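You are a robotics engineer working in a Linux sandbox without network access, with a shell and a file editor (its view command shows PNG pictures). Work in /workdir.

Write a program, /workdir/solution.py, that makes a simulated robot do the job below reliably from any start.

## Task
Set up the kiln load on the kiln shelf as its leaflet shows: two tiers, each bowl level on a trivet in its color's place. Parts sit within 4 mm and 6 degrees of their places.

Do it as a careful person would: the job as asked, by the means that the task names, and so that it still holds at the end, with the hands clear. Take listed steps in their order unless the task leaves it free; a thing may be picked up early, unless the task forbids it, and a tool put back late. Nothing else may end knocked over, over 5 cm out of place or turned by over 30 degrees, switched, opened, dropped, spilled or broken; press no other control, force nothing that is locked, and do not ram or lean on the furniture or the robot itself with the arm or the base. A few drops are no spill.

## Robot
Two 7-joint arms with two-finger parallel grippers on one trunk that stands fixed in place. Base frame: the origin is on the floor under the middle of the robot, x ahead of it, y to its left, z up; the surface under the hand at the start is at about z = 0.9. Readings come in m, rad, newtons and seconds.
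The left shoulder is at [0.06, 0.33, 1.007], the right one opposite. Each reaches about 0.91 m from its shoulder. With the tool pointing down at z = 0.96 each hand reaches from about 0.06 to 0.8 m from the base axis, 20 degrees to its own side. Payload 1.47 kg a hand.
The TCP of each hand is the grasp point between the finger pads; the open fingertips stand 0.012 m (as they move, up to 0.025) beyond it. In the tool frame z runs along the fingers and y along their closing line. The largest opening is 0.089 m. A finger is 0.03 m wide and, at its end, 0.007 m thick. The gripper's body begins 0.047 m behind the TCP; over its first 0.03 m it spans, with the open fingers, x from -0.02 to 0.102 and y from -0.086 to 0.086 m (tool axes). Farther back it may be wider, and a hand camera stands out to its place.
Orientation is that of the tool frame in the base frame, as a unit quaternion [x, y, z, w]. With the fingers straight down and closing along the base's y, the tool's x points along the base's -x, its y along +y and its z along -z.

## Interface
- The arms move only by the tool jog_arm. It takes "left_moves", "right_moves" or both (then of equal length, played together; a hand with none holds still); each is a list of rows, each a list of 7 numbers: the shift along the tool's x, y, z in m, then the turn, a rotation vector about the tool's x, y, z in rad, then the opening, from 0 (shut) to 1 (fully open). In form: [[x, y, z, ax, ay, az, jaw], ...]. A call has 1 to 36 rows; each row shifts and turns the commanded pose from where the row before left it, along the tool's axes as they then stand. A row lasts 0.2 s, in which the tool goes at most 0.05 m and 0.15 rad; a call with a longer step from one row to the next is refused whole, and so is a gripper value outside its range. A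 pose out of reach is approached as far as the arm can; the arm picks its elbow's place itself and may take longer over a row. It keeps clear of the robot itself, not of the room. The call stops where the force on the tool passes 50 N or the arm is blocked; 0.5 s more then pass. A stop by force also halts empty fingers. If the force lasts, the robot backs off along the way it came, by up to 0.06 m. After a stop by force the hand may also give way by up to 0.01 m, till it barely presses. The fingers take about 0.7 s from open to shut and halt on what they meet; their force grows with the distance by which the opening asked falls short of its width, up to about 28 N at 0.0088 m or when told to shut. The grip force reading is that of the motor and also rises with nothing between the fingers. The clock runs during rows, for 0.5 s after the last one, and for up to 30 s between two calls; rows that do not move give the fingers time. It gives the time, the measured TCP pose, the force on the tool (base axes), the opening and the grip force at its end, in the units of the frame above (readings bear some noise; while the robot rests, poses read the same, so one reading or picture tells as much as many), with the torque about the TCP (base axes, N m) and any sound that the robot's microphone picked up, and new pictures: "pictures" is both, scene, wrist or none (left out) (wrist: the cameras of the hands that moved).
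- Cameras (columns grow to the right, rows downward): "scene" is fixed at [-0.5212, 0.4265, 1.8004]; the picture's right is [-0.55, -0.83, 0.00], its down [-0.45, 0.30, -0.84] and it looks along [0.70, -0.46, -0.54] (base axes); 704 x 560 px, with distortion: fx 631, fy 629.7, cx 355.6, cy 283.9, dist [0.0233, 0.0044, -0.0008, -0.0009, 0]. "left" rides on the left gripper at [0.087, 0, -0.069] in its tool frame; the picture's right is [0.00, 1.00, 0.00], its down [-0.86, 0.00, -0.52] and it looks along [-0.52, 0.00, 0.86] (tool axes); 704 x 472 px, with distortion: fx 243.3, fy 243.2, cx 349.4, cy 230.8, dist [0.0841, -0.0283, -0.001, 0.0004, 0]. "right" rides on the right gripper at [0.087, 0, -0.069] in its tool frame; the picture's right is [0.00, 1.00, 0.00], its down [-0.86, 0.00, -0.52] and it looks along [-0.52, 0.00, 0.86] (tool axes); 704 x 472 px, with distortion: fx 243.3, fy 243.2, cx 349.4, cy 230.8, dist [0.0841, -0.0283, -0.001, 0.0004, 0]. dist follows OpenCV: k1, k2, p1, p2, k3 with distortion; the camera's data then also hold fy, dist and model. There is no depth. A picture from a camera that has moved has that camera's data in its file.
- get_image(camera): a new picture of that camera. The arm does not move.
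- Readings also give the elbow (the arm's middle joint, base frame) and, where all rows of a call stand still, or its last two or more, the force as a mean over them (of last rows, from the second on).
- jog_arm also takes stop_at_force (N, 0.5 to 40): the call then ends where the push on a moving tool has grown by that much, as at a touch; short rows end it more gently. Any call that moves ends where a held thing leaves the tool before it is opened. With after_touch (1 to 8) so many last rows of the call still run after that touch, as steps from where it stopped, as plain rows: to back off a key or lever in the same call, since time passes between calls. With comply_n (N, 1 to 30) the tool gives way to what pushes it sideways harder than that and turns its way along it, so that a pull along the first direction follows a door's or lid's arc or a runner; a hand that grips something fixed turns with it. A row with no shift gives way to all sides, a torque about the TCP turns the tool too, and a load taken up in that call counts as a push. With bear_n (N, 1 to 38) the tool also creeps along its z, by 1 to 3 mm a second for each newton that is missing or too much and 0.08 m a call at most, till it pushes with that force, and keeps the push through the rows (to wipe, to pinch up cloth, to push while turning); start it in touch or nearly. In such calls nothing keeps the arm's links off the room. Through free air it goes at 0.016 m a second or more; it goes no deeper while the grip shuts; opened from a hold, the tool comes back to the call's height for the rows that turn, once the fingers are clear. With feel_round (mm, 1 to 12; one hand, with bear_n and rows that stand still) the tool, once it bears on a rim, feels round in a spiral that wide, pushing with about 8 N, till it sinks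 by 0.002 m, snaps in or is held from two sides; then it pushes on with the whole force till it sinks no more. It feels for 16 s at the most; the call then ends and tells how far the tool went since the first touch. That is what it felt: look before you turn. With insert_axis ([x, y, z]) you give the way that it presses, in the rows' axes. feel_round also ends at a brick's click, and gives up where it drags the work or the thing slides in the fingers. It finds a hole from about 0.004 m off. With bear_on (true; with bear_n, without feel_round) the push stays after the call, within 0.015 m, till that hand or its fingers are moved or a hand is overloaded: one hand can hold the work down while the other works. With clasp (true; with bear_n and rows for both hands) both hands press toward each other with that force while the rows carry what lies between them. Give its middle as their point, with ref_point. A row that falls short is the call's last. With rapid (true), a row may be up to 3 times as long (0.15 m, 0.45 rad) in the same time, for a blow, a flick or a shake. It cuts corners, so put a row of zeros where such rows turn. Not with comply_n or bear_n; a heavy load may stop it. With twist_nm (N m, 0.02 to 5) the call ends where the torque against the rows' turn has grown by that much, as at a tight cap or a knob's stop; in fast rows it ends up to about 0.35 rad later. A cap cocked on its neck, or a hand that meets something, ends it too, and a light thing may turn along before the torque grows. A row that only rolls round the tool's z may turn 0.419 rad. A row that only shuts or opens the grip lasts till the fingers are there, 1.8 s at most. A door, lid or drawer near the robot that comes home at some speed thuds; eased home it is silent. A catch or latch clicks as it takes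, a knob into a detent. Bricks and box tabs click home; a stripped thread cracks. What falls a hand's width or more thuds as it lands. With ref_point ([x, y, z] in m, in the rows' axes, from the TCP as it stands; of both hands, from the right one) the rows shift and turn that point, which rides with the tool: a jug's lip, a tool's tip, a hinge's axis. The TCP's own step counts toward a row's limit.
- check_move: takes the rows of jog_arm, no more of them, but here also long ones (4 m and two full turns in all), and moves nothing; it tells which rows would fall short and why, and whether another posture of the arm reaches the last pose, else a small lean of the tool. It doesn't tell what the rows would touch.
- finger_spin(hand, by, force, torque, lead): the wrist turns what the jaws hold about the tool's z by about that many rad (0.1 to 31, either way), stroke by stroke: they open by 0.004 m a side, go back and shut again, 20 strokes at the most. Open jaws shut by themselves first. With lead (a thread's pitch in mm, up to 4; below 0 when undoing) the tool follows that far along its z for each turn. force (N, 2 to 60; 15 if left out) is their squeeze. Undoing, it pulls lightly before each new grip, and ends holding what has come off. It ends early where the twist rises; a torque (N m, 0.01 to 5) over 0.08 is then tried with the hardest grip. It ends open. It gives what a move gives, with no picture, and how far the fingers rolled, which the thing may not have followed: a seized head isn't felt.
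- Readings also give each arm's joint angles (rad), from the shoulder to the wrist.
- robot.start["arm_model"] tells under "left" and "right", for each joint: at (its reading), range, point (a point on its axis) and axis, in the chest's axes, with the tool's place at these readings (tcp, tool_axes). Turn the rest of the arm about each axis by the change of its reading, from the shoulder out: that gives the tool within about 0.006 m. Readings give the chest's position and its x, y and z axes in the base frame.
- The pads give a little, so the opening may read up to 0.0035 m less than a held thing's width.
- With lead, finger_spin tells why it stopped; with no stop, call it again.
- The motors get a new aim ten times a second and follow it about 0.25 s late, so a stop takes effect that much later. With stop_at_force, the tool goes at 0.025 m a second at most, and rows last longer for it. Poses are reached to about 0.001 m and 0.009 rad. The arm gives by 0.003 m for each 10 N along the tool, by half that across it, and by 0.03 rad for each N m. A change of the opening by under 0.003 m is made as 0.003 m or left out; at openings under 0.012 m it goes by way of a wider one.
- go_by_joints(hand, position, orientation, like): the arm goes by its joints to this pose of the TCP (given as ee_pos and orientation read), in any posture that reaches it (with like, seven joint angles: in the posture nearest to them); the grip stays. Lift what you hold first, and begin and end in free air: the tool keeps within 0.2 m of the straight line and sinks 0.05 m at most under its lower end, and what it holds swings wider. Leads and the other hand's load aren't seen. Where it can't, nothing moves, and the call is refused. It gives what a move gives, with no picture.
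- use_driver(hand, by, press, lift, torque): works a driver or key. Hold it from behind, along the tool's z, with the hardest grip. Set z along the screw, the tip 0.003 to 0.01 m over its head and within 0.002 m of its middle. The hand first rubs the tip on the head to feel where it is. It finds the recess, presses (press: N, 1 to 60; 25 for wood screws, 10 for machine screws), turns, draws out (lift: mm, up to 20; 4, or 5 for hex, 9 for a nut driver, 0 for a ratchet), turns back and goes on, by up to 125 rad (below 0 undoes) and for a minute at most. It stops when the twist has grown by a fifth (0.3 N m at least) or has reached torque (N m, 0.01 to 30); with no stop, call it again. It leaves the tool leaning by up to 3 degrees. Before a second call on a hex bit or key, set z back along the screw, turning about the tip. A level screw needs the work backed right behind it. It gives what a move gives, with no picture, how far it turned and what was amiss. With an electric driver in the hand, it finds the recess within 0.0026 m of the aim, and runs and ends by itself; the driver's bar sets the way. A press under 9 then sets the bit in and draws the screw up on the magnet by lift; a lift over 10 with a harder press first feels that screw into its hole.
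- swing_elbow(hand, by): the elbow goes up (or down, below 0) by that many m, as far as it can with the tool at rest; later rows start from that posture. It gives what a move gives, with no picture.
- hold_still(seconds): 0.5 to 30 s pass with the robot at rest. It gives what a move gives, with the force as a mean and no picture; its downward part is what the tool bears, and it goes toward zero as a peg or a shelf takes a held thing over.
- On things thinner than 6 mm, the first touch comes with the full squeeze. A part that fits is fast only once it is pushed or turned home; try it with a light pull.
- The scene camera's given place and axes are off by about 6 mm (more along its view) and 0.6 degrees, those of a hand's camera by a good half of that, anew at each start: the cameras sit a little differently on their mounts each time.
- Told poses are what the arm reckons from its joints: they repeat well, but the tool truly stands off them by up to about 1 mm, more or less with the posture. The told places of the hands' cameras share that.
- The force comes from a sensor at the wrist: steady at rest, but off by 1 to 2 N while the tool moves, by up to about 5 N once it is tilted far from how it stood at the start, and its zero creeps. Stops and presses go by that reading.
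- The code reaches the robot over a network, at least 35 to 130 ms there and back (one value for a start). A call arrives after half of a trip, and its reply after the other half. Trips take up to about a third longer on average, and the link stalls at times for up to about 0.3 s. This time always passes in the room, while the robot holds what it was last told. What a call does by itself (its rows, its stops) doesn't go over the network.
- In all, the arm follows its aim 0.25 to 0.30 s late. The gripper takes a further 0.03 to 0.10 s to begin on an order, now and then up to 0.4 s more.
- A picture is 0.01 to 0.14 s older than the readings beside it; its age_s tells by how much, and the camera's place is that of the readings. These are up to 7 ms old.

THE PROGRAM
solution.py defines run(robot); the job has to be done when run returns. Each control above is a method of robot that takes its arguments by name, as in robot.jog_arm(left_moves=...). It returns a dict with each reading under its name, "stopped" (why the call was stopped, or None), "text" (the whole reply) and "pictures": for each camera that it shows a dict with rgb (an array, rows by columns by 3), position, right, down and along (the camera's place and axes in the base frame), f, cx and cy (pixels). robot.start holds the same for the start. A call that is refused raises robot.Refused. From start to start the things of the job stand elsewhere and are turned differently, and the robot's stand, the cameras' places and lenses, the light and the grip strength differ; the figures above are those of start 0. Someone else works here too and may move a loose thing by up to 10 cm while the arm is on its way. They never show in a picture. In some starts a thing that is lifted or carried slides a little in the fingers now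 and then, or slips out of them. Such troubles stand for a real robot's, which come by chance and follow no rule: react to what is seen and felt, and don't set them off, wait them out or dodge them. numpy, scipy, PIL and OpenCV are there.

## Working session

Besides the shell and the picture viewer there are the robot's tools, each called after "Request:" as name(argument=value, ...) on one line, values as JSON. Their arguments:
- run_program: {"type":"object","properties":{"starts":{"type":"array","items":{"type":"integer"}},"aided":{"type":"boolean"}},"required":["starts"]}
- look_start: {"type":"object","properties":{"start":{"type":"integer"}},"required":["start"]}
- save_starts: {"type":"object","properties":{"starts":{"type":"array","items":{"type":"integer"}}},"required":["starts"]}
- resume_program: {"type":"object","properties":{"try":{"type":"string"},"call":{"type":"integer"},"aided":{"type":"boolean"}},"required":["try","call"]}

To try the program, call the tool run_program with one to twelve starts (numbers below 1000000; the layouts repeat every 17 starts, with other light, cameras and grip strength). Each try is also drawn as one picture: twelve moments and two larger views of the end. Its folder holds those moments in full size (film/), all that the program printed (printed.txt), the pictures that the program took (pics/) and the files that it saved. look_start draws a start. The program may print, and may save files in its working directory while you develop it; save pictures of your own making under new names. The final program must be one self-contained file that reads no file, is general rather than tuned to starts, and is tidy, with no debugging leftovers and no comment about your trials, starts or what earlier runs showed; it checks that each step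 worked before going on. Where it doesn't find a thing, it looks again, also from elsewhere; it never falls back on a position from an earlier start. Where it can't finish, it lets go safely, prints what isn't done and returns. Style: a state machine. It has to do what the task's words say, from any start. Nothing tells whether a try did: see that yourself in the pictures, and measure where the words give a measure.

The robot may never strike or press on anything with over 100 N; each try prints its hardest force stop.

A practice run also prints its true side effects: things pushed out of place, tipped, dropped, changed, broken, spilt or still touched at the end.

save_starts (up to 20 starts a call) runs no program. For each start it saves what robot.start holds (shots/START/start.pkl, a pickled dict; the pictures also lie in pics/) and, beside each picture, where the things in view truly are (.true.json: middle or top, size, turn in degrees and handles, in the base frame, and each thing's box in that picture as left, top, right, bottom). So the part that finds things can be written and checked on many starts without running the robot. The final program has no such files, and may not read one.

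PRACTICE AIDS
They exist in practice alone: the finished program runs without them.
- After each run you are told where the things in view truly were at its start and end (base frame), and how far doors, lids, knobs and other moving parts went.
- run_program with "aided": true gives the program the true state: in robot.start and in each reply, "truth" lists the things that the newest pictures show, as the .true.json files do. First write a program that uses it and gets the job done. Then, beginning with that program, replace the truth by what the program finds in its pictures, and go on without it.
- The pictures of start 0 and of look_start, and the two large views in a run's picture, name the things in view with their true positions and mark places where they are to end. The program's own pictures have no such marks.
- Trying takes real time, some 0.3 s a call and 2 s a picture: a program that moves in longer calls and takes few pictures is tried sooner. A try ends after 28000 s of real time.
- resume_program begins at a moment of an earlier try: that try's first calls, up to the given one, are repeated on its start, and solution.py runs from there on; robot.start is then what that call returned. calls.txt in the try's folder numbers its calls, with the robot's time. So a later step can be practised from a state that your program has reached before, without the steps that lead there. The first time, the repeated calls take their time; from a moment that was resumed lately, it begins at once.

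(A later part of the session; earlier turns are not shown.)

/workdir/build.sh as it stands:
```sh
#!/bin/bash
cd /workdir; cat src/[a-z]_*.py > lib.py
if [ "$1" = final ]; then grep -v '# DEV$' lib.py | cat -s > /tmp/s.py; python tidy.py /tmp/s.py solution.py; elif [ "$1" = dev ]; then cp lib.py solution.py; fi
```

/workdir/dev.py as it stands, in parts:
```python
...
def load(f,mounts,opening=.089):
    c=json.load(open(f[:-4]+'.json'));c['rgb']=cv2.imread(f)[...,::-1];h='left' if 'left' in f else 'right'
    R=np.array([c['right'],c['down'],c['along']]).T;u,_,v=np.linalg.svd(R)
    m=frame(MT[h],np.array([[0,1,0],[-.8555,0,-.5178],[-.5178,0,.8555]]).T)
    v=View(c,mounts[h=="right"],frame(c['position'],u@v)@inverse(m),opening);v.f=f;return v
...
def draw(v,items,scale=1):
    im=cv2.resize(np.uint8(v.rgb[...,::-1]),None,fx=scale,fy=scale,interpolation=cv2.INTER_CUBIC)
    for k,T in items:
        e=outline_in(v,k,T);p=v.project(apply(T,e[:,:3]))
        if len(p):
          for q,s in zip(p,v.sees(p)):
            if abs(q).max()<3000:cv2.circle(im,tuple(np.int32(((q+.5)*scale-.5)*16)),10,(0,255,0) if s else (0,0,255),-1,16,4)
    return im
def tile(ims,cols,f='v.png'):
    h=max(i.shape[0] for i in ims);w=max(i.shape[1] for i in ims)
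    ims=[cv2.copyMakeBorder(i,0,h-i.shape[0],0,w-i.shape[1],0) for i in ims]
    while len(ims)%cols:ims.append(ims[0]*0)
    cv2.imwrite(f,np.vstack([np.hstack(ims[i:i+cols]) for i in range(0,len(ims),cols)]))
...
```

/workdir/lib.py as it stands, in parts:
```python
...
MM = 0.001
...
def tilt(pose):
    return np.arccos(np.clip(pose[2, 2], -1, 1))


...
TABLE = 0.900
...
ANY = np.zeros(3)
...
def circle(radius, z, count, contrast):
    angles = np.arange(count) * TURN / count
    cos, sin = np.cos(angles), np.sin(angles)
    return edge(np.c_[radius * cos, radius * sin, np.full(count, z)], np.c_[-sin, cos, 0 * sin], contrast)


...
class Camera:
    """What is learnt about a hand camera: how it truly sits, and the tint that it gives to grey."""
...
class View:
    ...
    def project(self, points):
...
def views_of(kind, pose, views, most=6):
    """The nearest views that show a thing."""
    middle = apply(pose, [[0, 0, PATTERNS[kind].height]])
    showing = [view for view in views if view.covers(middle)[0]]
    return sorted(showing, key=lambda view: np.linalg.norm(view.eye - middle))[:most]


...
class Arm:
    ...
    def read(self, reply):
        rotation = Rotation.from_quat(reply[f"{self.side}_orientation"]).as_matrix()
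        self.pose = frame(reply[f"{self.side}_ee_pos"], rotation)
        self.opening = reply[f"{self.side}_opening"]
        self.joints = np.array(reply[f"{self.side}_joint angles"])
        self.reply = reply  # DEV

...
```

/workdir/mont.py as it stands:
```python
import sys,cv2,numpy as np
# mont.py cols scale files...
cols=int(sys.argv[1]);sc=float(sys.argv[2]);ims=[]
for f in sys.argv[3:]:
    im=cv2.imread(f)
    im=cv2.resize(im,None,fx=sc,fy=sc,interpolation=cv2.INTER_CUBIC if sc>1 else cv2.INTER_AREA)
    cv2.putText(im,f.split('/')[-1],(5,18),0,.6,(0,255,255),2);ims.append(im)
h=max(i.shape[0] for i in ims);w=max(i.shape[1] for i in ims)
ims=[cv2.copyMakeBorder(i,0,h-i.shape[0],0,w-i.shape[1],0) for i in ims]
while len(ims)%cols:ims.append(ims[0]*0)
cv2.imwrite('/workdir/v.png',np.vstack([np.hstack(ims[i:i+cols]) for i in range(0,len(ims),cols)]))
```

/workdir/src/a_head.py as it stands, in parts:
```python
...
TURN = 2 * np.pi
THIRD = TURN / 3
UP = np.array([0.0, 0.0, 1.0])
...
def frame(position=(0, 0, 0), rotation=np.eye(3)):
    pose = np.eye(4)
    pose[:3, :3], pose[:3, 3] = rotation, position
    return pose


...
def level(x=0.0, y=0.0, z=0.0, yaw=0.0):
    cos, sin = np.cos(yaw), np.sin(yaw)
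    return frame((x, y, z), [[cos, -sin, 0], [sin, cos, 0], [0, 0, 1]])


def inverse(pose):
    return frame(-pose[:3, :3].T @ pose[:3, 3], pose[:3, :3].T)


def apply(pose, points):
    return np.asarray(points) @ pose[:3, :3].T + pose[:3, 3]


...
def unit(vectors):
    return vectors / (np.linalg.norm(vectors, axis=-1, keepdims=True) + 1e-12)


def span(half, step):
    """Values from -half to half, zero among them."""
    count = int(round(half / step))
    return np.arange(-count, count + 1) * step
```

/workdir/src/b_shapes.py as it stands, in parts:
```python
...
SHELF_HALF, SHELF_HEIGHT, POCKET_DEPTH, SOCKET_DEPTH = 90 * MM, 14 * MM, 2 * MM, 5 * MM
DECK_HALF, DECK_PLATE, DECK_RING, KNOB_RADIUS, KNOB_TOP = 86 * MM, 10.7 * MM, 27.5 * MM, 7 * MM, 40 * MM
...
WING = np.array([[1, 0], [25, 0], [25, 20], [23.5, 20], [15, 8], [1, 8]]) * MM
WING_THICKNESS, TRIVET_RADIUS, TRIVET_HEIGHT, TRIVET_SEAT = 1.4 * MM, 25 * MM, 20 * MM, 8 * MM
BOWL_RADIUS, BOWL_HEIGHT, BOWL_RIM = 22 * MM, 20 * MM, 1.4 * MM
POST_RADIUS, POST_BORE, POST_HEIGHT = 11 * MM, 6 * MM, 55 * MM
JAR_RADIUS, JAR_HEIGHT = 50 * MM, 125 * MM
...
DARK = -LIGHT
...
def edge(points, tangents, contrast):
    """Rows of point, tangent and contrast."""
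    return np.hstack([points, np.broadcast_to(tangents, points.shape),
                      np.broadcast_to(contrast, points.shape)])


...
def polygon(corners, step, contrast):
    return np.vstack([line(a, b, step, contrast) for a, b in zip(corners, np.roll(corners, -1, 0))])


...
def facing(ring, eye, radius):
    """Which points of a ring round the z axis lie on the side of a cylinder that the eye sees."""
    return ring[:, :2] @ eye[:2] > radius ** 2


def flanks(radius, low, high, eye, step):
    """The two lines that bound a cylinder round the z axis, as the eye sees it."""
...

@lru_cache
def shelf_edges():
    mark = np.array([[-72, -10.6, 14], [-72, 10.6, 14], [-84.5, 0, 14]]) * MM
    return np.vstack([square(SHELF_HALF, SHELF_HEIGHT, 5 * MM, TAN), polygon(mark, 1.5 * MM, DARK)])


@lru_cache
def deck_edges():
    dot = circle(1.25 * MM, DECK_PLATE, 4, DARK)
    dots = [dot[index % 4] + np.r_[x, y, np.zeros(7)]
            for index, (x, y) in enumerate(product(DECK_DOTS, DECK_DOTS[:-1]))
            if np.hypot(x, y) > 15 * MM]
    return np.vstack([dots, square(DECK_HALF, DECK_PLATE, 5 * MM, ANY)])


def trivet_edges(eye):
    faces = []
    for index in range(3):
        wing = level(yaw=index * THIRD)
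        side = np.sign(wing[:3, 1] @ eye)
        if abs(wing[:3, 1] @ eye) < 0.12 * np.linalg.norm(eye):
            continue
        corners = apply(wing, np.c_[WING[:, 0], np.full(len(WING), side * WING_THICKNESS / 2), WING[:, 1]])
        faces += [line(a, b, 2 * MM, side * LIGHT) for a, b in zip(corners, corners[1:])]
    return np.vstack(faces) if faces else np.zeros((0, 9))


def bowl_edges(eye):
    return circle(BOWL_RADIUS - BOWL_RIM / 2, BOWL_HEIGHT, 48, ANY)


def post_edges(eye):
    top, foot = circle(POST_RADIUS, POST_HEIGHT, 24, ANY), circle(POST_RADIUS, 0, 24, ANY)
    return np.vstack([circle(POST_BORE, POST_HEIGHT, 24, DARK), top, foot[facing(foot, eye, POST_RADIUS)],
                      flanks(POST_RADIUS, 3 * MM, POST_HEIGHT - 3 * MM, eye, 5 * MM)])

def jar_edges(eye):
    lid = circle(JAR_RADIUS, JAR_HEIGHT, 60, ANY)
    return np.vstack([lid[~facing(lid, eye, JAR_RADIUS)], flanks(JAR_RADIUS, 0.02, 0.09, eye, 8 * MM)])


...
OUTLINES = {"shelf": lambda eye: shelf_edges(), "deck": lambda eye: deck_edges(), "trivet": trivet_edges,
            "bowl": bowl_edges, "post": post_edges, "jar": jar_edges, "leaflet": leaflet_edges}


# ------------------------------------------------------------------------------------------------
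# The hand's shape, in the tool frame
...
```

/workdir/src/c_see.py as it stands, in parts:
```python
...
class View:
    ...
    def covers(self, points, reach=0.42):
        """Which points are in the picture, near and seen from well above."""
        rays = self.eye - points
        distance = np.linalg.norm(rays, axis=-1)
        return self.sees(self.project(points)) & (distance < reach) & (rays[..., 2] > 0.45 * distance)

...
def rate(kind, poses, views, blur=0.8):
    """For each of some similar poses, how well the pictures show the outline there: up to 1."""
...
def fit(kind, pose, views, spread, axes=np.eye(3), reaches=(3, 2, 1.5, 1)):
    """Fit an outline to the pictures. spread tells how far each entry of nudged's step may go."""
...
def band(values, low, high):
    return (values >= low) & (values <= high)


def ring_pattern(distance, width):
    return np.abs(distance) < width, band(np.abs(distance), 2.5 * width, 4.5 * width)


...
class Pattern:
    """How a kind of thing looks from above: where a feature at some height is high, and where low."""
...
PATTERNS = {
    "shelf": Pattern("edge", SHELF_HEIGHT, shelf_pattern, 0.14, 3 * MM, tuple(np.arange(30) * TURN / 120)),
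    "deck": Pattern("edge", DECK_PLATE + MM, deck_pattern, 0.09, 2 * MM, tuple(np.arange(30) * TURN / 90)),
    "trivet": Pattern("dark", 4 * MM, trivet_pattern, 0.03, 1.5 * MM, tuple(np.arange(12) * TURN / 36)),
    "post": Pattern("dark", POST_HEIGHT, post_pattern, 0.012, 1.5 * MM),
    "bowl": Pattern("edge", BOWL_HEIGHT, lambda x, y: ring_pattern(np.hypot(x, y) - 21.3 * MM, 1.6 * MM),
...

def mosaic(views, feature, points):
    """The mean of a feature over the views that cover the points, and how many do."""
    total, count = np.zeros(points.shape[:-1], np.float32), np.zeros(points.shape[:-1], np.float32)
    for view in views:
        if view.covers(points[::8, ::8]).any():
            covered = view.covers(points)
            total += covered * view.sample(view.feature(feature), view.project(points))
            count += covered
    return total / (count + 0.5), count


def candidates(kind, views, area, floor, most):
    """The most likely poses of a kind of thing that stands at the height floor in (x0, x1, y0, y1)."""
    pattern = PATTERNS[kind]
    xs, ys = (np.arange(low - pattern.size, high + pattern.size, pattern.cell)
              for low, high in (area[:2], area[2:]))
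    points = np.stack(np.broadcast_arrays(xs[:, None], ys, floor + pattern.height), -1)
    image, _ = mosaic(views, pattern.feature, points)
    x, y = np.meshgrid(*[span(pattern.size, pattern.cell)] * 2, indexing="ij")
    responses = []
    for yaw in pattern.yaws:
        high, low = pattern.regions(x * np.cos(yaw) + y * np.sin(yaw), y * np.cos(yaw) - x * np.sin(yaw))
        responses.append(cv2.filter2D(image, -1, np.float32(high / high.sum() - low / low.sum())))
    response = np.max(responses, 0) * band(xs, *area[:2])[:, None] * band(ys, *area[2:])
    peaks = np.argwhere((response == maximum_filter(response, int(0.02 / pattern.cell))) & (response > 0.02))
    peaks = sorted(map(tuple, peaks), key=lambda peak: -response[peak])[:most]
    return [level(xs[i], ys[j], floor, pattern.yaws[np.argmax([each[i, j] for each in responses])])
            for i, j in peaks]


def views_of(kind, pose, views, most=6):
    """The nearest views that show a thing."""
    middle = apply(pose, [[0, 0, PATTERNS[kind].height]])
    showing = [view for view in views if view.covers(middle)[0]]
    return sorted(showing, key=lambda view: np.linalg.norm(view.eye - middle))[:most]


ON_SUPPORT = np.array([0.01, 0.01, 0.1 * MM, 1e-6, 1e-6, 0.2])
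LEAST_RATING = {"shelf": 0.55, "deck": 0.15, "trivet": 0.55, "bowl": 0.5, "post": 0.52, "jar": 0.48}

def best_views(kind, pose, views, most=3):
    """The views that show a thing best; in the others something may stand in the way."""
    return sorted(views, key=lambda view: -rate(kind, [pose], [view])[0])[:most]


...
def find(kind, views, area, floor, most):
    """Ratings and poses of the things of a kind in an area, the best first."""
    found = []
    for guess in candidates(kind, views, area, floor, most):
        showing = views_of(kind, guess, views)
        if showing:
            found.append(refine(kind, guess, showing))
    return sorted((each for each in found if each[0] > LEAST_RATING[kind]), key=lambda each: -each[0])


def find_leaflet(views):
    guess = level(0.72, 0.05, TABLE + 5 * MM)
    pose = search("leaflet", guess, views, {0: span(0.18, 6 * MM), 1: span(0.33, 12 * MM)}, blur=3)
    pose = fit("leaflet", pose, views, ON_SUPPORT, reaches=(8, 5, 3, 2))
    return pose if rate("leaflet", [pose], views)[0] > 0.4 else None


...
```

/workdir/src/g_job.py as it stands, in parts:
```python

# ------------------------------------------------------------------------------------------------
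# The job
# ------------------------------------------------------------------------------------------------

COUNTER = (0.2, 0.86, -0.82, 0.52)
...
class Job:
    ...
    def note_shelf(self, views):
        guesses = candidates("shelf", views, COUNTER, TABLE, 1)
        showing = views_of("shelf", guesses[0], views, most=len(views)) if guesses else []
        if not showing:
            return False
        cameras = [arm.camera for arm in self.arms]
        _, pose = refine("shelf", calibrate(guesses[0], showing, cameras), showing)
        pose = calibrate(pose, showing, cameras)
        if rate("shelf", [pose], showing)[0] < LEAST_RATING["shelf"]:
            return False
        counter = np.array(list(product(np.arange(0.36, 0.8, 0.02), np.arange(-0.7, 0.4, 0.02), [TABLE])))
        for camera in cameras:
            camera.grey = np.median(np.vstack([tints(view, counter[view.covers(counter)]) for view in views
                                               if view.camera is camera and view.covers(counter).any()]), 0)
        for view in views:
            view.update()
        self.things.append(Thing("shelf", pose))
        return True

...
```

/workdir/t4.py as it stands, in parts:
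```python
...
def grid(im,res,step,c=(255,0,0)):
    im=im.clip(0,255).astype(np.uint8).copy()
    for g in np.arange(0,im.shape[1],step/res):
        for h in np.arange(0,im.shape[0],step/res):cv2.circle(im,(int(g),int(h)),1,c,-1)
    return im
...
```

```bash
cd /workdir && for n in 0 1 2 3 4 5 6 7; do echo == $n; grep -E "stopped|found|recover|refused|check:|no way" runs/012_start$n/printed.txt | cut -c1-150| head -8; done; ls runs/012_start6/pics | tail -22 | tr '\n' ' '; grep -n "" runs/012_start6/calls.txt | sed -n 318,345p | cut -c1-150
```

```text
== 0
  134   found 0.83 [0.257 0.014 0.9  ] from [0.274 0.039 0.9  ]
carry was stopped: stopped in row 10 (right hand): the held thing left the tool; the commanded pose is now the measured one
  301   recover [ 0.571 -0.123  1.01 ] 0.0
the post is not to be found
== 1
== 2
  145   found 0.71 [ 0.406 -0.006  0.9  ] from [ 0.458 -0.007  0.9  ]
carry was stopped: stopped in row 5 (left hand): the held thing left the tool; the commanded pose is now the measured one
  415   recover [0.377 0.098 0.983] 0.0
  434   found 0.91 [0.375 0.112 0.9  ] from [0.403 0.099 0.9  ]
== 3
== 4
carry was stopped: stopped in row 5 (right hand): the held thing left the tool; the commanded pose is now the measured one
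  324   recover [ 0.534 -0.077  1.007] 0.0
the post is not to be found
== 5
== 6
carry was stopped: stopped in row 5 (right hand): the held thing left the tool; the commanded pose is now the measured one
  353   recover [ 0.467 -0.019  0.98 ] 0.0
  371   found 0.94 [ 0.464 -0.034  0.9  ] from [ 0.475 -0.001  0.9  ]
carry was stopped: stopped in row 4 (right hand): the held thing left the tool; the commanded pose is now the measured one
  405   recover [ 0.447 -0.062  1.006] 0.0
  424   found 0.94 [ 0.46  -0.048  0.9  ] from [ 0.451 -0.048  0.9  ]
carry was stopped: stopped in row 9 (right hand): the held thing left the tool; the commanded pose is now the measured one
  521   recover [ 0.403 -0.491  1.   ] 0.0044
== 7
  166   found 0.88 [ 0.541 -0.565  0.9  ] from [ 0.541 -0.565  0.9  ]
433_right.json 433_right.png 436_right.json 436_right.png 440_right.json 440_right.png 445_right.json 445_right.png 447_right.json 447_right.png 449_right.json 449_right.png 452_right.json 452_right.png 456_right.json 456_right.png 460_right.json 460_right.png 462_right.json 462_right.png 464_right.json 464_right.png 318:318 479.2 s jog_arm
319:319 480.6 s jog_arm
320:320 480.7 s get_image
321:321 487.0 s jog_arm
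322:322 488.7 s go_by_joints
323:323 488.8 s check_move
324:324 491.9 s jog_arm
325:325 492.0 s get_image
326:326 493.0 s jog_arm
327:327 494.8 s jog_arm
328:328 496.6 s jog_arm
329:329 496.6 s get_image
330:330 501.5 s jog_arm
331:331 501.5 s get_image
332:332 502.5 s jog_arm
333:333 503.7 s jog_arm
334:334 506.7 s jog_arm
335:335 507.9 s jog_arm
336:336 509.3 s jog_arm
337:337 509.3 s get_image
338:338 509.4 s check_move
339:339 514.3 s jog_arm
340:340 514.3 s get_image
341:341 515.3 s jog_arm
342:342 517.1 s jog_arm
343:343 518.9 s jog_arm
344:344 518.9 s get_image
345:345 521.2 s jog_arm
```

```bash
cd /workdir && ls runs/012_start6/pics/*.png | tail -42 | head -12 | tr '\n' ' '; grep -B3 -A4 "found" runs/012_start7/printed.txt | cut -c1-150; python mont.py 2 1 $(ls runs/012_start6/pics/*.png | awk -F/ '{n=$NF+0; if(n>=385) print}' | head -6)
```

```text
runs/012_start6/pics/323_right.png runs/012_start6/pics/325_right.png runs/012_start6/pics/328_right.png runs/012_start6/pics/333_left.png runs/012_start6/pics/337_left.png runs/012_start6/pics/340_left.png runs/012_start6/pics/346_left.png runs/012_start6/pics/350_left.png runs/012_start6/pics/354_left.png runs/012_start6/pics/357_left.png runs/012_start6/pics/363_left.png runs/012_start6/pics/368_right.png   146   check 0.86 [0.0 0.1 0.0|0.0 0.0 -0.0] T<-31.1 56.5 -1.1|-0.1 t0>
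  146 red bowl right cost 1.7 [ 0.541 -0.565] pitch 0.30 rel -0.0
  150   hover 0.80 [0.5 0.5 0.0|0.0 -0.0 -0.0] T<0.9 0.9 0.0|-143.0 t0>
  166   found 0.88 [ 0.541 -0.565  0.9  ] from [ 0.541 -0.565  0.9  ]
  166 red bowl right cost 1.7 [ 0.541 -0.565] pitch 0.30 rel -0.0
  169   hover 0.81 [0.5 0.4 -0.0|0.0 -0.0 -0.0] T<-2.3 0.4 0.0|-23.0 t0>
  174   shut 43.5 0.73 [0.8 -0.6 -0.4|0.3 -0.1 -0.3] free [-0.3 -0.2 0.1|0.0 -0.4 0.0] T<-2.7 0.3 0.0|-23.0 t1>
  179   base shelf 0.69 [-0.1 0.4 0.0|0.0 0.0 -0.0] T<-0.1 -0.7 -0.1|-0.1 t0>
```

View /workdir/v.png

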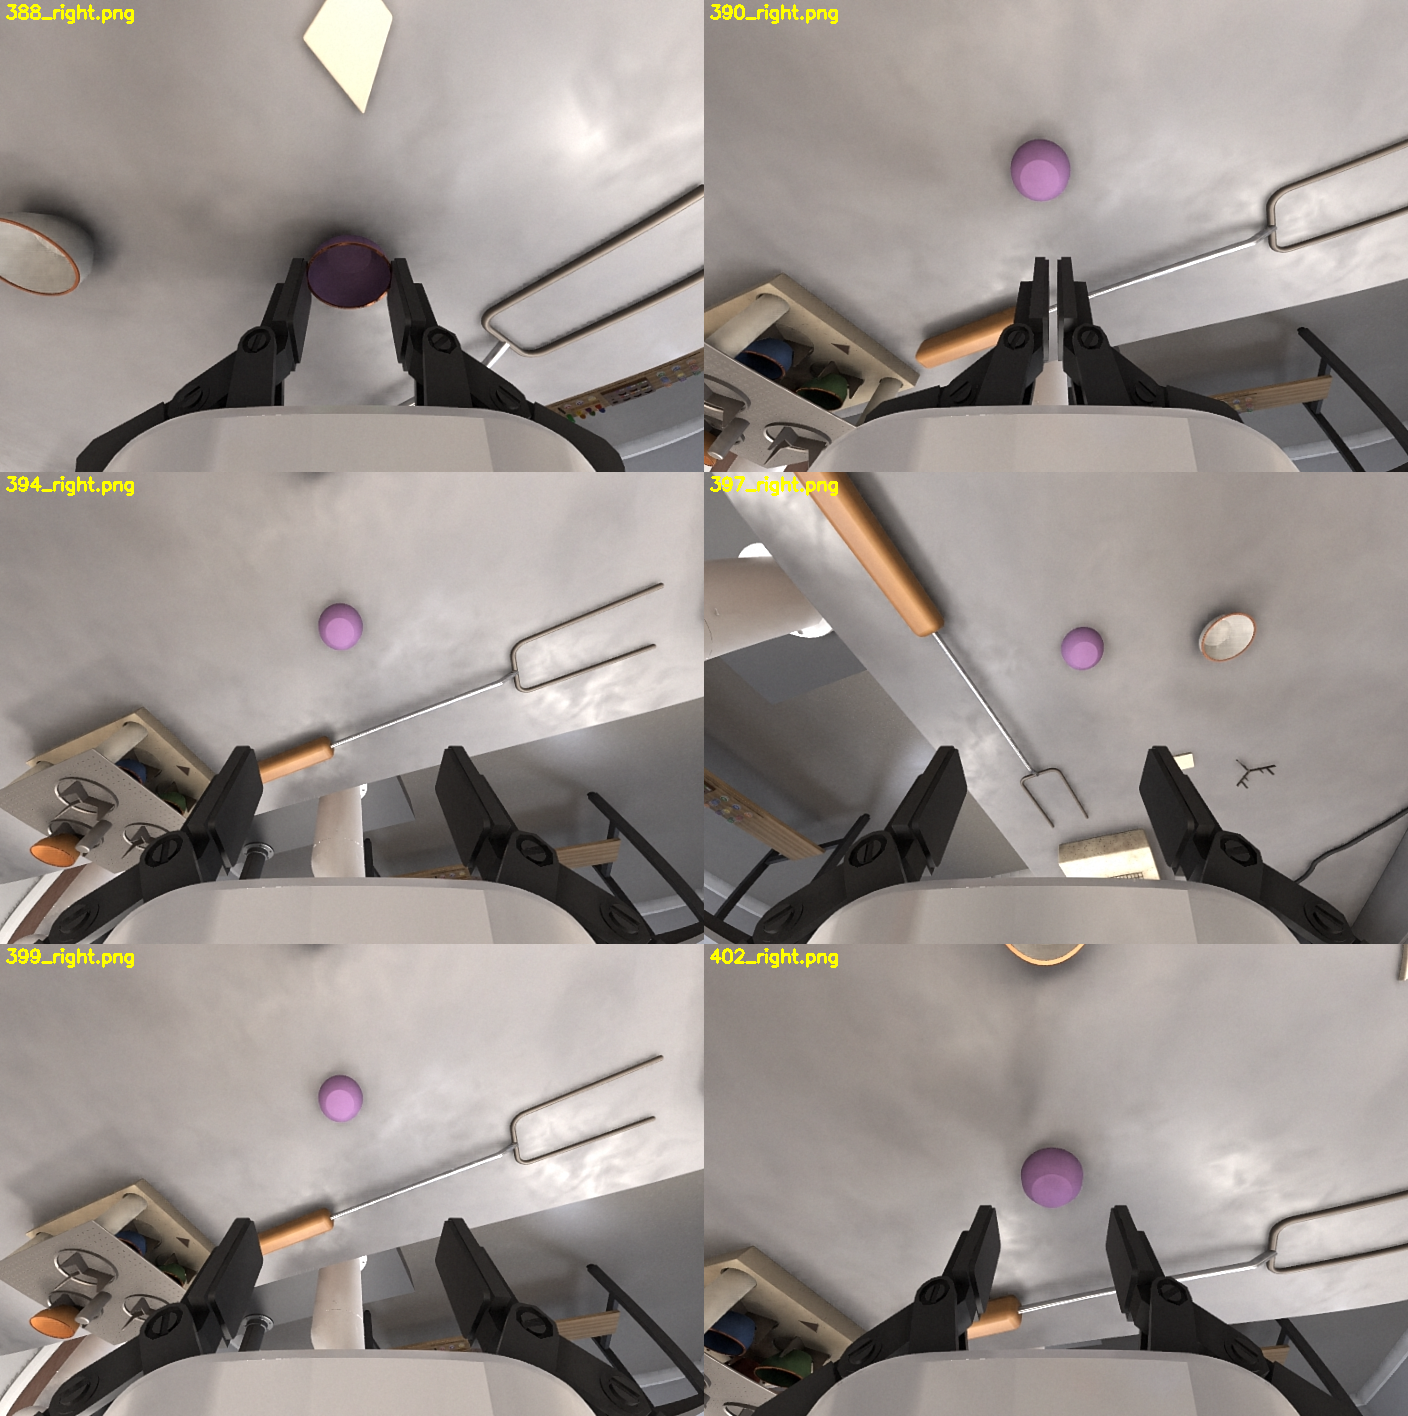

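```bash
cd /workdir && cat > an.py <<'E'
import re,glob,sys,numpy as np,collections
np.set_printoptions(precision=1,suppress=True,linewidth=200)
num=lambda s:np.array([float(x) for x in re.findall(r'-?\d+\.?\d*',s)])
S=collections.defaultdict(list)
for f in sorted(glob.glob('runs/%s_start*/printed.txt'%sys.argv[1])):
    for l in open(f):
        if ' cost ' in l: name=l[5:].split(' cost')[0];k='trivet' if 'trivet' in name else name.split()[-2];pit=l.split('pitch')[1].split()[0];continue
        b=[num(x) for x in re.findall(r'\[([^\]]*)\]',l)];T=re.findall(r'T<([^>]*)>',l);T=num(T[0]) if T else None
        if ' shut ' in l and 'free' in l: fr=b[1];T0=T;S[k,'shutT'].append(T)
        if ' held ' in l:
            d=b[0]-fr;S[k,'held-free'].append(d)
            if T is not None and T0 is not None and abs(T[:3]).max()<30: S[k,'heldT'].append(T-T0)
            if abs(d[:3]).max()>1.8 or abs(d[3:]).max()>4 or (T is not None and abs(T[:3]).max()<12 and (abs((T-T0)[:3]).max()>2 or T[4]>1)):print(f[5:15],name,pit,l.strip(),'|',fr,T0)
        if ' touch ' in l:
            S[k,'touch'].append(b[0])
            if abs(b[0][2])>2.8 or 'False' in l:print(f[5:15],name,l.strip())
        if ' check ' in l:S[k,'check'].append(b[0])
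for k,v in sorted(S.items()):
    v=[x for x in v if x is not None and abs(x[:3]).max()<12]
    if v:print(k,len(v),np.median(v,0),np.std(v,0))
E
python an.py 012
```

```text
012_start0  trivet for the blue bowl left 0.00 173   held 1.6 0.85 [-1.0 0.0 0.5|-0.1 -0.6 -0.0] T<-0.4 -0.1 -4.7|-0.6 t4> | [-1.3  0.1  1.4 -0.1  2.8  0. ] [-1.   0.1 -0.  -0.6  0. ]
012_start0  green bowl right 0.00 260   held 42.9 0.69 [-1.1 -0.3 1.5|0.1 -5.8 0.0] T<0.9 -1.3 -1.4|-101.9 t0> | [ 0.6 -0.5 -0.7  0.2  2.1 -0. ] [   1.6   -1.1   -0.8 -102.3    0. ]
012_start0  blue bowl right 0.00 281   held 43.5 0.72 [-0.7 -0.4 1.3|0.1 -5.6 -0.0] T<0.8 -0.8 -0.6|127.1 t1> | [ 0.  -0.   0.3  0.  -0.3 -0. ] [  0.9  -0.1   0.  127.    0. ]Traceback (most recent call last):
  File "/workdir/an.py", line 11, in <module>
    d=b[0]-fr;S[k,'held-free'].append(d)
      ~^^^
IndexError: list index out of range
```

```bash
cd /workdir && sed -i "s/if ' held ' in l:/if ' held ' in l and b:/" an.py && python an.py 012
```

```text
012_start0  trivet for the blue bowl left 0.00 173   held 1.6 0.85 [-1.0 0.0 0.5|-0.1 -0.6 -0.0] T<-0.4 -0.1 -4.7|-0.6 t4> | [-1.3  0.1  1.4 -0.1  2.8  0. ] [-1.   0.1 -0.  -0.6  0. ]
012_start0  green bowl right 0.00 260   held 42.9 0.69 [-1.1 -0.3 1.5|0.1 -5.8 0.0] T<0.9 -1.3 -1.4|-101.9 t0> | [ 0.6 -0.5 -0.7  0.2  2.1 -0. ] [   1.6   -1.1   -0.8 -102.3    0. ]
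012_start0  blue bowl right 0.00 281   held 43.5 0.72 [-0.7 -0.4 1.3|0.1 -5.6 -0.0] T<0.8 -0.8 -0.6|127.1 t1> | [ 0.  -0.   0.3  0.  -0.3 -0. ] [  0.9  -0.1   0.  127.    0. ]
012_start1  back left post right 308   touch True [0.3 0.7 3.3|-0.1 -0.3 -0.2] [0.4, 0.2, 0.3]
012_start1  back right post right 329   touch True [0.1 0.5 3.1|0.2 -0.1 -0.1] [0.8, 0.2, 0.9]
012_start1  front left post right 0.00 344   held 21.5 0.67 [0.5 -1.1 0.8|-0.4 -0.9 -0.0] T<-0.4 -1.4 0.6|-9.1 t1> | [-1.6 -0.3  0.  -0.3  1.6  0. ] [-0.4 -1.1  0.  -9.   1. ]
012_start1  white bowl right -0.15 540   held 42.9 0.73 [-0.8 -0.2 1.4|0.1 -4.2 0.0] T<0.3 -13.5 -79.9|-58.3 t0> | [ 0.7 -0.  -0.6 -0.   1.1 -0. ] [  40.5 -371.5   19.   -27.     0. ]
012_start2  trivet for the green bowl right 0.00 128   held 1.5 0.85 [-0.2 -0.2 -0.8|-0.1 -1.5 0.1] T<0.3 -0.3 -4.9|0.4 t5> | [-0.6 -0.   0.6  0.   2.5  0. ] [-0.5  0.4 -0.   0.   0. ]
012_start3  front right post right 337   touch True [-0.4 0.1 3.4|0.0 -0.3 -0.1] [0.1, 0.4, 0.1]
012_start3  white bowl right 0.00 495   held 42.8 0.70 [-1.2 0.1 1.2|-0.1 -5.4 0.0] T<-0.2 -10.0 -79.5|47.3 t0> | [ 0.6 -0.  -0.5 -0.1 -0.1  0. ] [  80.1 -421.    19.    15.     0. ]
012_start4  green bowl right 0.00 205   held 42.3 0.73 [-0.5 -0.6 0.8|0.2 -0.9 0.0] T<-1.1 0.4 -0.4|44.1 t3> | [-0.7 -0.2  0.5  0.3 -0.8  0. ] [-1.   0.2  0.  43.   0. ]
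012_start4  back right post right 0.00 287   held 21.6 0.70 [2.0 0.3 -1.1|0.2 -0.6 0.0] T<-0.2 0.7 -0.8|-130.7 t0> | [-0.2  0.1 -0.4  0.1  0.7 -0. ] [  -0.6    0.1    0.  -131.     0. ]
012_start5  back left post right 295   touch True [-0.3 0.9 3.7|0.2 0.0 -0.1] [0.9, 0.6, 0.9]
012_start5  trivet for the white bowl left 0.45 444   held 1.6 0.80 [-0.1 0.0 1.0|0.8 0.6 -0.4] T<1.0 -1.4 -0.1|-4.1 t0> | [-0.8  0.1 -0.6  0.8  5.  -0.2] [ 1.3 -0.9 -0.  -4.7  0. ]
012_start5  orange bowl right -0.15 492   held 43.2 0.75 [-0.7 -0.3 2.1|0.0 -1.6 -0.0] T<0.6 -1.6 0.5|129.1 t0> | [ 1.1 -0.  -0.9 -0.   1.1  0. ] [ -0.   0.   0. 129.   0.]
012_start7  red bowl right 0.30 195   held 43.2 0.61 [0.1 0.2 -0.0|-0.3 -0.3 -0.0] T<-1.5 0.8 -3.0|-38.9 t5> | [-0.  -0.1 -0.1 -0.2  0.5 -0. ] [ -1.6  -0.1  -2.1 -39.1   5. ]
('bowl', 'check') 54 [-0.6 -0.1  0.   0.   0.   0. ] [1.2 0.7 0.  0.  0.  0. ]
('bowl', 'held-free') 54 [-0.2 -0.   0.3  0.1 -0.5  0. ] [0.9 0.3 0.9 0.2 2.  0. ]
('bowl', 'heldT') 45 [ 0.1  0.1 -0.1  0.1  0. ] [0.5 0.7 0.4 1.1 0.6]
('bowl', 'shutT') 45 [ 0.1 -0.3  0.  37.   0. ] [  1.3   0.8   0.5 100.7   0.8]
('bowl', 'touch') 54 [ 0.   0.1 -0.6  0.   0.   0. ] [0.5 0.4 0.4 0.2 0.2 0.2]
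('deck', 'check') 6 [ 0.2  0.  -0.1  0.   0.   0.1] [0.1 0.3 0.1 0.  0.  0.1]
('deck', 'held-free') 6 [ 0.   0.1  0.1  0.  -0.1  0. ] [0.2 0.4 0.1 0.1 0.1 0.1]
('deck', 'heldT') 6 [ 0.   0.2 -0.2 -0.   0. ] [0.2 0.5 0.4 0.4 0.4]
('deck', 'shutT') 6 [ 0.3  0.2  0.2 -0.2  0. ] [0.6 1.  0.3 0.2 0. ]
('deck', 'touch') 6 [ 0.3 -0.1  0.1 -0.2  0.1  0.1] [0.1 0.1 0.2 0.2 0.1 0.1]
('post', 'check') 27 [-0.1 -0.1  0.   0.   0.   0. ] [0.5 0.4 0.  0.  0.  0. ]
('post', 'held-free') 27 [ 0.2 -0.1 -0.1  0.  -0.1  0. ] [0.7 0.2 0.7 0.2 0.9 0. ]
('post', 'heldT') 27 [ 0.  -0.2  0.   0.   0. ] [0.5 0.4 0.4 0.3 0.4]
('post', 'shutT') 29 [-0.3 -0.6  0.  -9.   1. ] [ 0.9  0.6  0.  96.9  0.5]
('post', 'touch') 27 [0.  0.3 0.1 0.  0.  0. ] [0.3 0.5 1.3 0.2 0.2 0.2]
('trivet', 'check') 51 [0.5 0.  0.  0.  0.  0. ] [0.5 0.3 0.  0.  0.  0.7]
('trivet', 'held-free') 51 [ 0.  -0.1  0.4  0.  -0.2  0. ] [0.3 0.2 0.6 0.1 1.7 0.1]
('trivet', 'heldT') 38 [ 0.3 -0.  -0.1  0.   0. ] [0.5 0.5 1.1 0.4 1. ]
('trivet', 'shutT') 42 [-0.8 -0.3  0.   0.2  0. ] [0.7 0.7 0.1 0.9 0. ]
('trivet', 'touch') 51 [-0.1  0.   1.4 -0.1  0.   0. ] [0.3 0.4 0.5 0.2 0.2 0.2]
```

```bash
cd /workdir && cat >> dev.py <<'E'
def runviews(run,nums,opening=.089):
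    import re
    f=[x for x in ('runs/%s/log.txt'%run,'runs/%s/printed.txt'%run) if os.path.exists(x)][0]
    l=[x for x in open(f) if ' things ' in x][-1];m=eval(l.split('things')[1]);cams=[Camera(),Camera()]
    for c,v in zip(cams,m):c.mount=np.array(v)/1000
    return [load(glob.glob('runs/%s/pics/%03d_*t.png'%(run,n))[0],cams,opening) for n in nums]
E
cat > t12.py <<'E'
from dev import *
from scipy.optimize import minimize
vs=runviews('012_start6',[390,394,397,399,402])
ms=[]
for v in vs:
    c=np.log(v.rgb+5);a=c[...,0]+c[...,2]-2*c[...,1];ms.append(a)
print([ms[1][int(p[1]),int(p[0])] for p in [vs[1].project(np.array([[.441,-.5,.91]]))[0]]])
zs=np.array([0,2,4,7,10,13,16,20.])
def sil(v,x):
    pts=np.vstack([circle(r*MM,(20-z)*MM+.9,90,ANY)[:,:3]+[x[0],x[1],0] for z,r in zip(zs,x[2:])])
    p=v.project(pts);S=4;im=np.zeros((472*S,704*S),np.uint8)
    cv2.fillConvexPoly(im,cv2.convexHull(np.int32(((p+.5)*S-.5)*16)),255,8,4);return cv2.resize(im,(704,472),interpolation=cv2.INTER_AREA)/255
for v,a in zip(vs,ms):
    m=(cv2.GaussianBlur(a,(0,0),.7)>.3).astype(np.uint8);n,l,st,ce=cv2.connectedComponentsWithStats(m);k=1+np.argmax(st[1:,4]);v.m=l==k;print(st[k],ce[k])
def loss(x,vv):return sum(np.abs(sil(v,x)-v.m).sum() for v in vv)
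best=None
for name,r in dict(a=13+9*np.sqrt(1-(1-zs/20)**2),b=13+9*(1-(1-zs/20)**2),c=13+9*np.sqrt(zs/20),d=13+9*np.sin(zs/20*np.pi/2),e=13+9*(zs/20)**.65,f=13+9*zs/20).items():
    tot=[]
    for v in vs:
        o=minimize(lambda q:loss(np.r_[q/1000,r],[v]),[441,-501],method='Nelder-Mead',options=dict(xatol=.05,fatol=.5,initial_simplex=[[441,-501],[446,-501],[441,-496]]));tot.append(o.fun)
    print(name,np.round(r,1),np.round(tot),o.x)
ims=[]
for v in vs+runviews('012_start6',[388]):
    p=v.project(np.array([[.441,-.501,.91]]))[0] if hasattr(v,'m') else np.array([55,255.]);x,y=np.int32(p)
    ims.append(cv2.resize(np.uint8(v.rgb[y-50:y+50,x-55:x+55,::-1]),None,fx=4,fy=4,interpolation=cv2.INTER_CUBIC))
tile(ims,3)
E
python t12.py
```

```text
[np.float32(0.5932255)]
[ 307  139   59   62 2926] [335.9689 169.8325]
[ 318  131   45   47 1633] [339.9963 154.3625]
[ 357  155   43   43 1444] [378.0485 175.9841]
[ 318  131   45   47 1637] [340.0751 154.2028]
[ 317  204   62   60 2953] [347.5862 232.9814]
a [13.  16.9 18.4 19.8 20.8 21.4 21.8 22. ] [147.  73.  76.  69. 231.] [ 439.2029 -497.2125]
b [13.  14.7 16.2 18.2 19.8 20.9 21.6 22. ] [56. 42. 32. 39. 60.] [ 438.9798 -497.2103]
c [13.  15.8 17.  18.3 19.4 20.3 21.  22. ] [ 68.  40.  33.  40. 125.] [ 439.0207 -497.1992]
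d [13.  14.4 15.8 17.7 19.4 20.7 21.6 22. ] [54. 40. 31. 39. 59.] [ 438.9167 -497.1183]
e [13.  15.  16.2 17.5 18.7 19.8 20.8 22. ] [ 97.  49.  44.  53. 108.] [ 438.9186 -497.1212]
f [13.  13.9 14.8 16.2 17.5 18.8 20.2 22. ] [146.  52.  67.  55. 143.] [ 438.8431 -497.1035]
```

View /workdir/v.png

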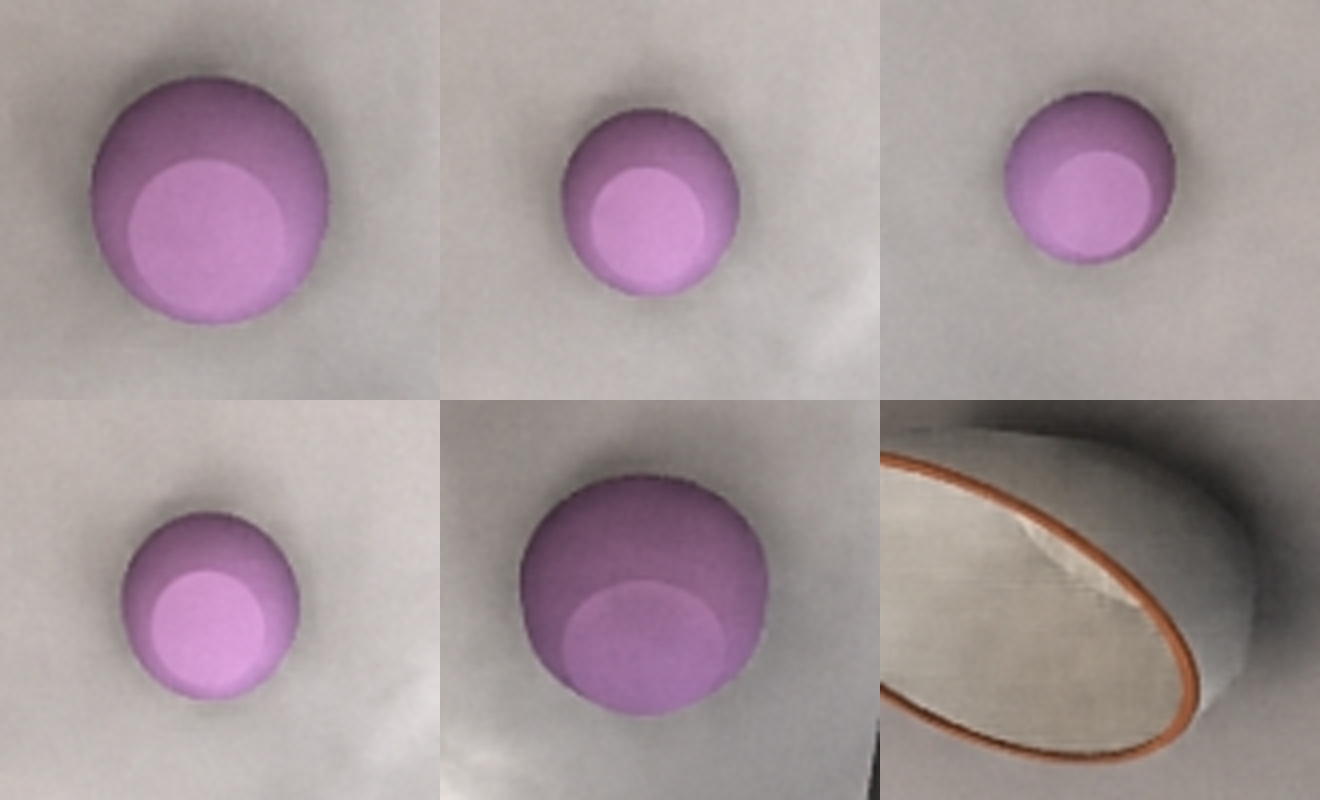

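```bash
cd /workdir && cp -r src src_v1 && python - <<'E'
s=open('src/b_shapes.py').read()
s=s.replace("BOWL_RADIUS, BOWL_HEIGHT, BOWL_RIM = 22 * MM, 20 * MM, 1.4 * MM","BOWL_RADIUS, BOWL_FOOT, BOWL_HEIGHT, BOWL_RIM = 22 * MM, 13 * MM, 20 * MM, 1.4 * MM")
a=s.index("def bowl_edges");b=s.index("def jar_edges")
s=s[:a]+'''@lru_cache
def bowl_wall():
    """Points on the outside of a bowl, and the normals there."""
    phase, angle = (grid.ravel() for grid in np.meshgrid(np.linspace(0, np.pi / 2, 15), np.arange(48) * TURN / 48))
    bulge = BOWL_RADIUS - BOWL_FOOT
    radius, outward = BOWL_FOOT + bulge * np.sin(phase), np.c_[np.cos(angle), np.sin(angle)]
    rise = BOWL_HEIGHT / (np.pi / 2)
    return np.c_[radius[:, None] * outward, rise * phase], unit(np.c_[rise * outward, -bulge * np.cos(phase)])


def bowl_edges(eye):
    rim = circle(BOWL_RADIUS - BOWL_RIM / 2, BOWL_HEIGHT, 48, ANY)
    if eye[2] > 0.5 * np.linalg.norm(eye):
        return rim
    points, normals = bowl_wall()
    rays = unit(eye - points)
    grazing = np.abs((rays * normals).sum(1)) < 0.035
    contour = edge(points[grazing], unit(np.cross(normals, rays)[grazing]), ANY)
    return np.vstack([rim if eye[2] > BOWL_HEIGHT else rim[facing(rim, eye, BOWL_RADIUS)][::2], contour]
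                     + [circle(BOWL_FOOT, 0, 28, ANY)] * int(eye[2] < 0))


def post_edges(eye):
    edges = [flanks(POST_RADIUS, 3 * MM, POST_HEIGHT - 3 * MM, eye, 5 * MM)]
    for z, side in ((0, -1), (POST_HEIGHT, 1)):
        ring = circle(POST_RADIUS, z, 24, ANY)
        if side * (eye[2] - z) > 0.15 * np.linalg.norm(eye):
            edges += [ring, circle(POST_BORE, z, 24, side * DARK)]
        else:
            edges.append(ring[facing(ring, eye, POST_RADIUS)])
    return np.vstack(edges)


'''+s[b:]
s=s.replace('''

# ------------------------------------------------------------------------------------------------
# The hand's shape''','''

HEIGHTS = {"shelf": SHELF_HEIGHT, "deck": DECK_PLATE, "trivet": TRIVET_HEIGHT, "bowl": BOWL_HEIGHT,
           "post": POST_HEIGHT, "jar": JAR_HEIGHT}


@lru_cache
def body(kind):
    """Points that span a part."""
    if kind == "trivet":
        wing = polygon(np.c_[WING[:, 0], 0 * WING[:, 0], WING[:, 1]], 1.4 * MM, ANY)[:, :3]
        return np.vstack([apply(level(yaw=index * THIRD), wing) for index in range(3)])
    if kind == "bowl":
        return bowl_wall()[0][::2]
    if kind == "post":
        return np.vstack([circle(POST_RADIUS, z, 16, ANY)[:, :3] for z in np.linspace(0, POST_HEIGHT, 6)])
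    return np.array(list(product(*[np.linspace(-DECK_HALF, DECK_HALF, 11)] * 2, (0, DECK_PLATE))))


def middle(kind, pose):
    return apply(pose, HEIGHTS[kind] / 2 * UP)


def lowest(kind, pose):
    return apply(pose, body(kind))[:, 2].min()


def resting(kind, rotation, x, y, floor):
    """The pose of a part that is turned like this and rests on a floor, with its middle over x and y."""
    pose = frame(rotation=rotation)
    return frame(np.r_[(x, y) - middle(kind, pose)[:2], floor - lowest(kind, pose)], rotation)


# ------------------------------------------------------------------------------------------------
# The hand's shape''',1)
s=s.replace('"leaflet": leaflet_edges}\n\n\nHEIGHTS','"leaflet": leaflet_edges}\nHEIGHTS')
open('src/b_shapes.py','w').write(s)

s=open('src/a_head.py').read()
s=s.replace('''def inverse(pose):''','''def attitude(yaw, lean, twirl=0.0):
    """A rotation that leans the z axis toward yaw, after a twirl about it."""
    return Rotation.from_euler("ZYZ", [yaw, lean, twirl]).as_matrix()


def inverse(pose):''')
open('src/a_head.py','w').write(s)

s=open('src/c_see.py').read()
s=s.replace('''def mosaic(views''','''def bar_pattern(x, y):
    return ring_pattern(np.maximum(np.abs(x) - POST_HEIGHT / 2, np.abs(y) - 12 * MM), 2 * MM)


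def blot_pattern(x, y):
    return np.hypot(x, y) < 15 * MM, band(np.hypot(x, y), 25 * MM, 34 * MM)


FALLEN_PATTERNS = {
    "trivet": Pattern("dark", 10 * MM, blot_pattern, 0.035, 2 * MM),
    "post": Pattern("edge", POST_RADIUS, bar_pattern, 0.045, 2 * MM, tuple(np.arange(18) * TURN / 36)),
    "bowl": Pattern("edge", 6 * MM, lambda x, y: ring_pattern(np.hypot(x, y) - 21 * MM, 2.5 * MM), 0.035, 2 * MM)}


def mosaic(views''')
s=s.replace('''def candidates(kind, views, area, floor, most):
    """The most likely poses of a kind of thing that stands at the height floor in (x0, x1, y0, y1)."""
    pattern = PATTERNS[kind]
''','''def candidates(pattern, views, area, floor, most):
    """The most likely poses of a thing that rests at the height floor in (x0, x1, y0, y1)."""
''')
s=s.replace("for guess in candidates(kind, views","for guess in candidates(PATTERNS[kind], views")
s=s.replace('''    middle = apply(pose, [[0, 0, PATTERNS[kind].height]])
    showing = [view for view in views if view.covers(middle)[0]]
    return sorted(showing, key=lambda view: np.linalg.norm(view.eye - middle))[:most]
''','''    point = apply(pose, [[0, 0, PATTERNS[kind].height]])
    showing = [view for view in views if view.covers(point)[0]]
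    return sorted(showing, key=lambda view: np.linalg.norm(view.eye - point))[:most]
''')
s=s.replace('''def find_leaflet''','''def attitudes(kind):
    """Rotations that lie about a twentieth of a turn apart and cover all ways that a part can lie."""
    leans = np.linspace(0, np.pi, 11)[:6 if kind == "post" else None]
    twirls = np.arange(6) * THIRD / 6 if kind == "trivet" else [0]
    return [attitude(yaw, lean, twirl) for lean, twirl in product(leans, twirls)
            for yaw in np.linspace(0, TURN, max(1, round(20 * np.sin(lean))), endpoint=False)]


def find_fallen(kind, point, views):
    """The rating and pose of a part that lies anyhow, with its middle near a point."""
    shifts = np.array(list(product(span(9 * MM, 4.5 * MM), repeat=3)))
    guesses = []
    for rotation in attitudes(kind):
        poses = np.tile(frame(point - HEIGHTS[kind] / 2 * rotation[:, 2], rotation), (len(shifts), 1, 1))
        poses[:, :3, 3] += shifts
        ratings = rate(kind, poses, views, blur=2.5)
        guesses.append((ratings.max(), poses[ratings.argmax()]))
    poses = [fit(kind, pose, views, FREE, reaches=(6, 5, 4, 3, 2, 1.5, 1))
             for _, pose in sorted(guesses, key=lambda guess: -guess[0])[:8]]
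    return max(((rate(kind, [pose], best_views(kind, pose, views))[0], pose) for pose in poses),
               key=lambda each: each[0])


def find_leaflet''')
s=s.replace('''LEAST_RATING =''','''FREE = np.array([0.01, 0.01, 0.01, 0.3, 0.3, 0.3])
LEAST_RATING =''')
open('src/c_see.py','w').write(s)
s=open('src/g_job.py').read()
s=s.replace('candidates("shelf", views','candidates(PATTERNS["shelf"], views')
open('src/g_job.py','w').write(s)
E
./build.sh; for r in 0 4; do ls runs/012_start$r/pics/*t.png | tail -24 | head -8| xargs -n1 basename | tr '\n' ' '; echo; done
```

```text
221_right.png 226_right.png 228_right.png 232_right.png 234_right.png 237_right.png 239_right.png 244_left.png 
255_right.png 260_right.png 262_right.png 266_right.png 268_right.png 270_right.png 273_right.png 277_left.png 
```

```bash
cd /workdir && cat > t13.py <<'E'
from dev import *
ims=[]
for run,nums,kind,c in [('012_start0',[232,234,237,239],'post',(.57,-.12)),('012_start4',[266,268,270,273],'post',(.534,-.077)),('012_start6',[394,397,399],'bowl',(.41,-.495))]:
    vs=runviews(run,nums);area=(c[0]-.2,c[0]+.2,c[1]-.2,c[1]+.2);res=[]
    for g in candidates(FALLEN_PATTERNS[kind],vs,area,TABLE,5):
        t=time.time();sh=views_of(kind,g,vs)
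        if not sh:continue
        r,p=find_fallen(kind,g[:3,3]+.011*UP,sh);res.append((r,p))
        print(run,g[:2,3],len(sh),'%.2f'%r,middle(kind,p),'tilt %.0f low %.4f'%(np.degrees(tilt(p)),lowest(kind,p)),'%.1fs'%(time.time()-t))
    r,p=max(res,key=lambda e:e[0])
    for v in vs[:4]:
        q=v.project(middle(kind,p)[None])[0];x,y=np.int32(np.clip(q,60,[644,412]));ims.append(draw(v,[(kind,p)],3)[3*y-165:3*y+165,3*x-165:3*x+165])
tile(ims,4)
E
python t13.py
```

```text
012_start0 [ 0.607 -0.049] 4 0.79 [ 0.6052 -0.0478  0.9091] tilt 88 low 0.8971 0.6s
012_start0 [ 0.723 -0.035] 2 0.57 [ 0.7211 -0.0346  0.9093] tilt 99 low 0.8939 0.3s
012_start0 [0.507 0.059] 3 0.51 [0.4934 0.0588 0.9109] tilt 71 low 0.8914 0.5s
012_start0 [ 0.747 -0.031] 2 0.62 [ 0.7501 -0.0218  0.9109] tilt 50 low 0.8849 0.3s
012_start0 [0.371 0.043] 3 0.60 [0.3773 0.0391 0.9028] tilt 43 low 0.8751 0.5s
012_start4 [ 0.569 -0.098] 4 0.80 [ 0.5685 -0.0976  0.9111] tilt 89 low 0.8996 0.6s
012_start4 [0.665 0.05 ] 2 0.53 [0.6605 0.0459 0.9162] tilt 62 low 0.8936 0.3s
012_start4 [ 0.367 -0.176] 3 0.61 [ 0.3607 -0.1668  0.8952] tilt 53 low 0.8700 0.5s
012_start4 [0.661 0.032] 2 0.53 [0.6574 0.0251 0.9168] tilt 58 low 0.8930 0.3s
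012_start4 [0.639 0.03 ] 2 0.47 [0.6492 0.0261 0.9244] tilt 89 low 0.9127 0.3s
012_start6 [ 0.441 -0.496] 3 0.69 [ 0.4442 -0.4938  0.9085] tilt 145 low 0.8876 0.6s
012_start6 [ 0.573 -0.534] 1 0.77 [ 0.5674 -0.5303  0.9048] tilt 112 low 0.8807 0.2s
012_start6 [ 0.343 -0.664] 3 0.57 [ 0.3459 -0.6602  0.9149] tilt 100 low 0.8916 0.6s
012_start6 [ 0.319 -0.668] 3 0.62 [ 0.3161 -0.6677  0.8994] tilt 119 low 0.8754 0.6s
012_start6 [ 0.341 -0.628] 3 0.55 [ 0.3333 -0.6328  0.8989] tilt 136 low 0.8765 0.6s
```

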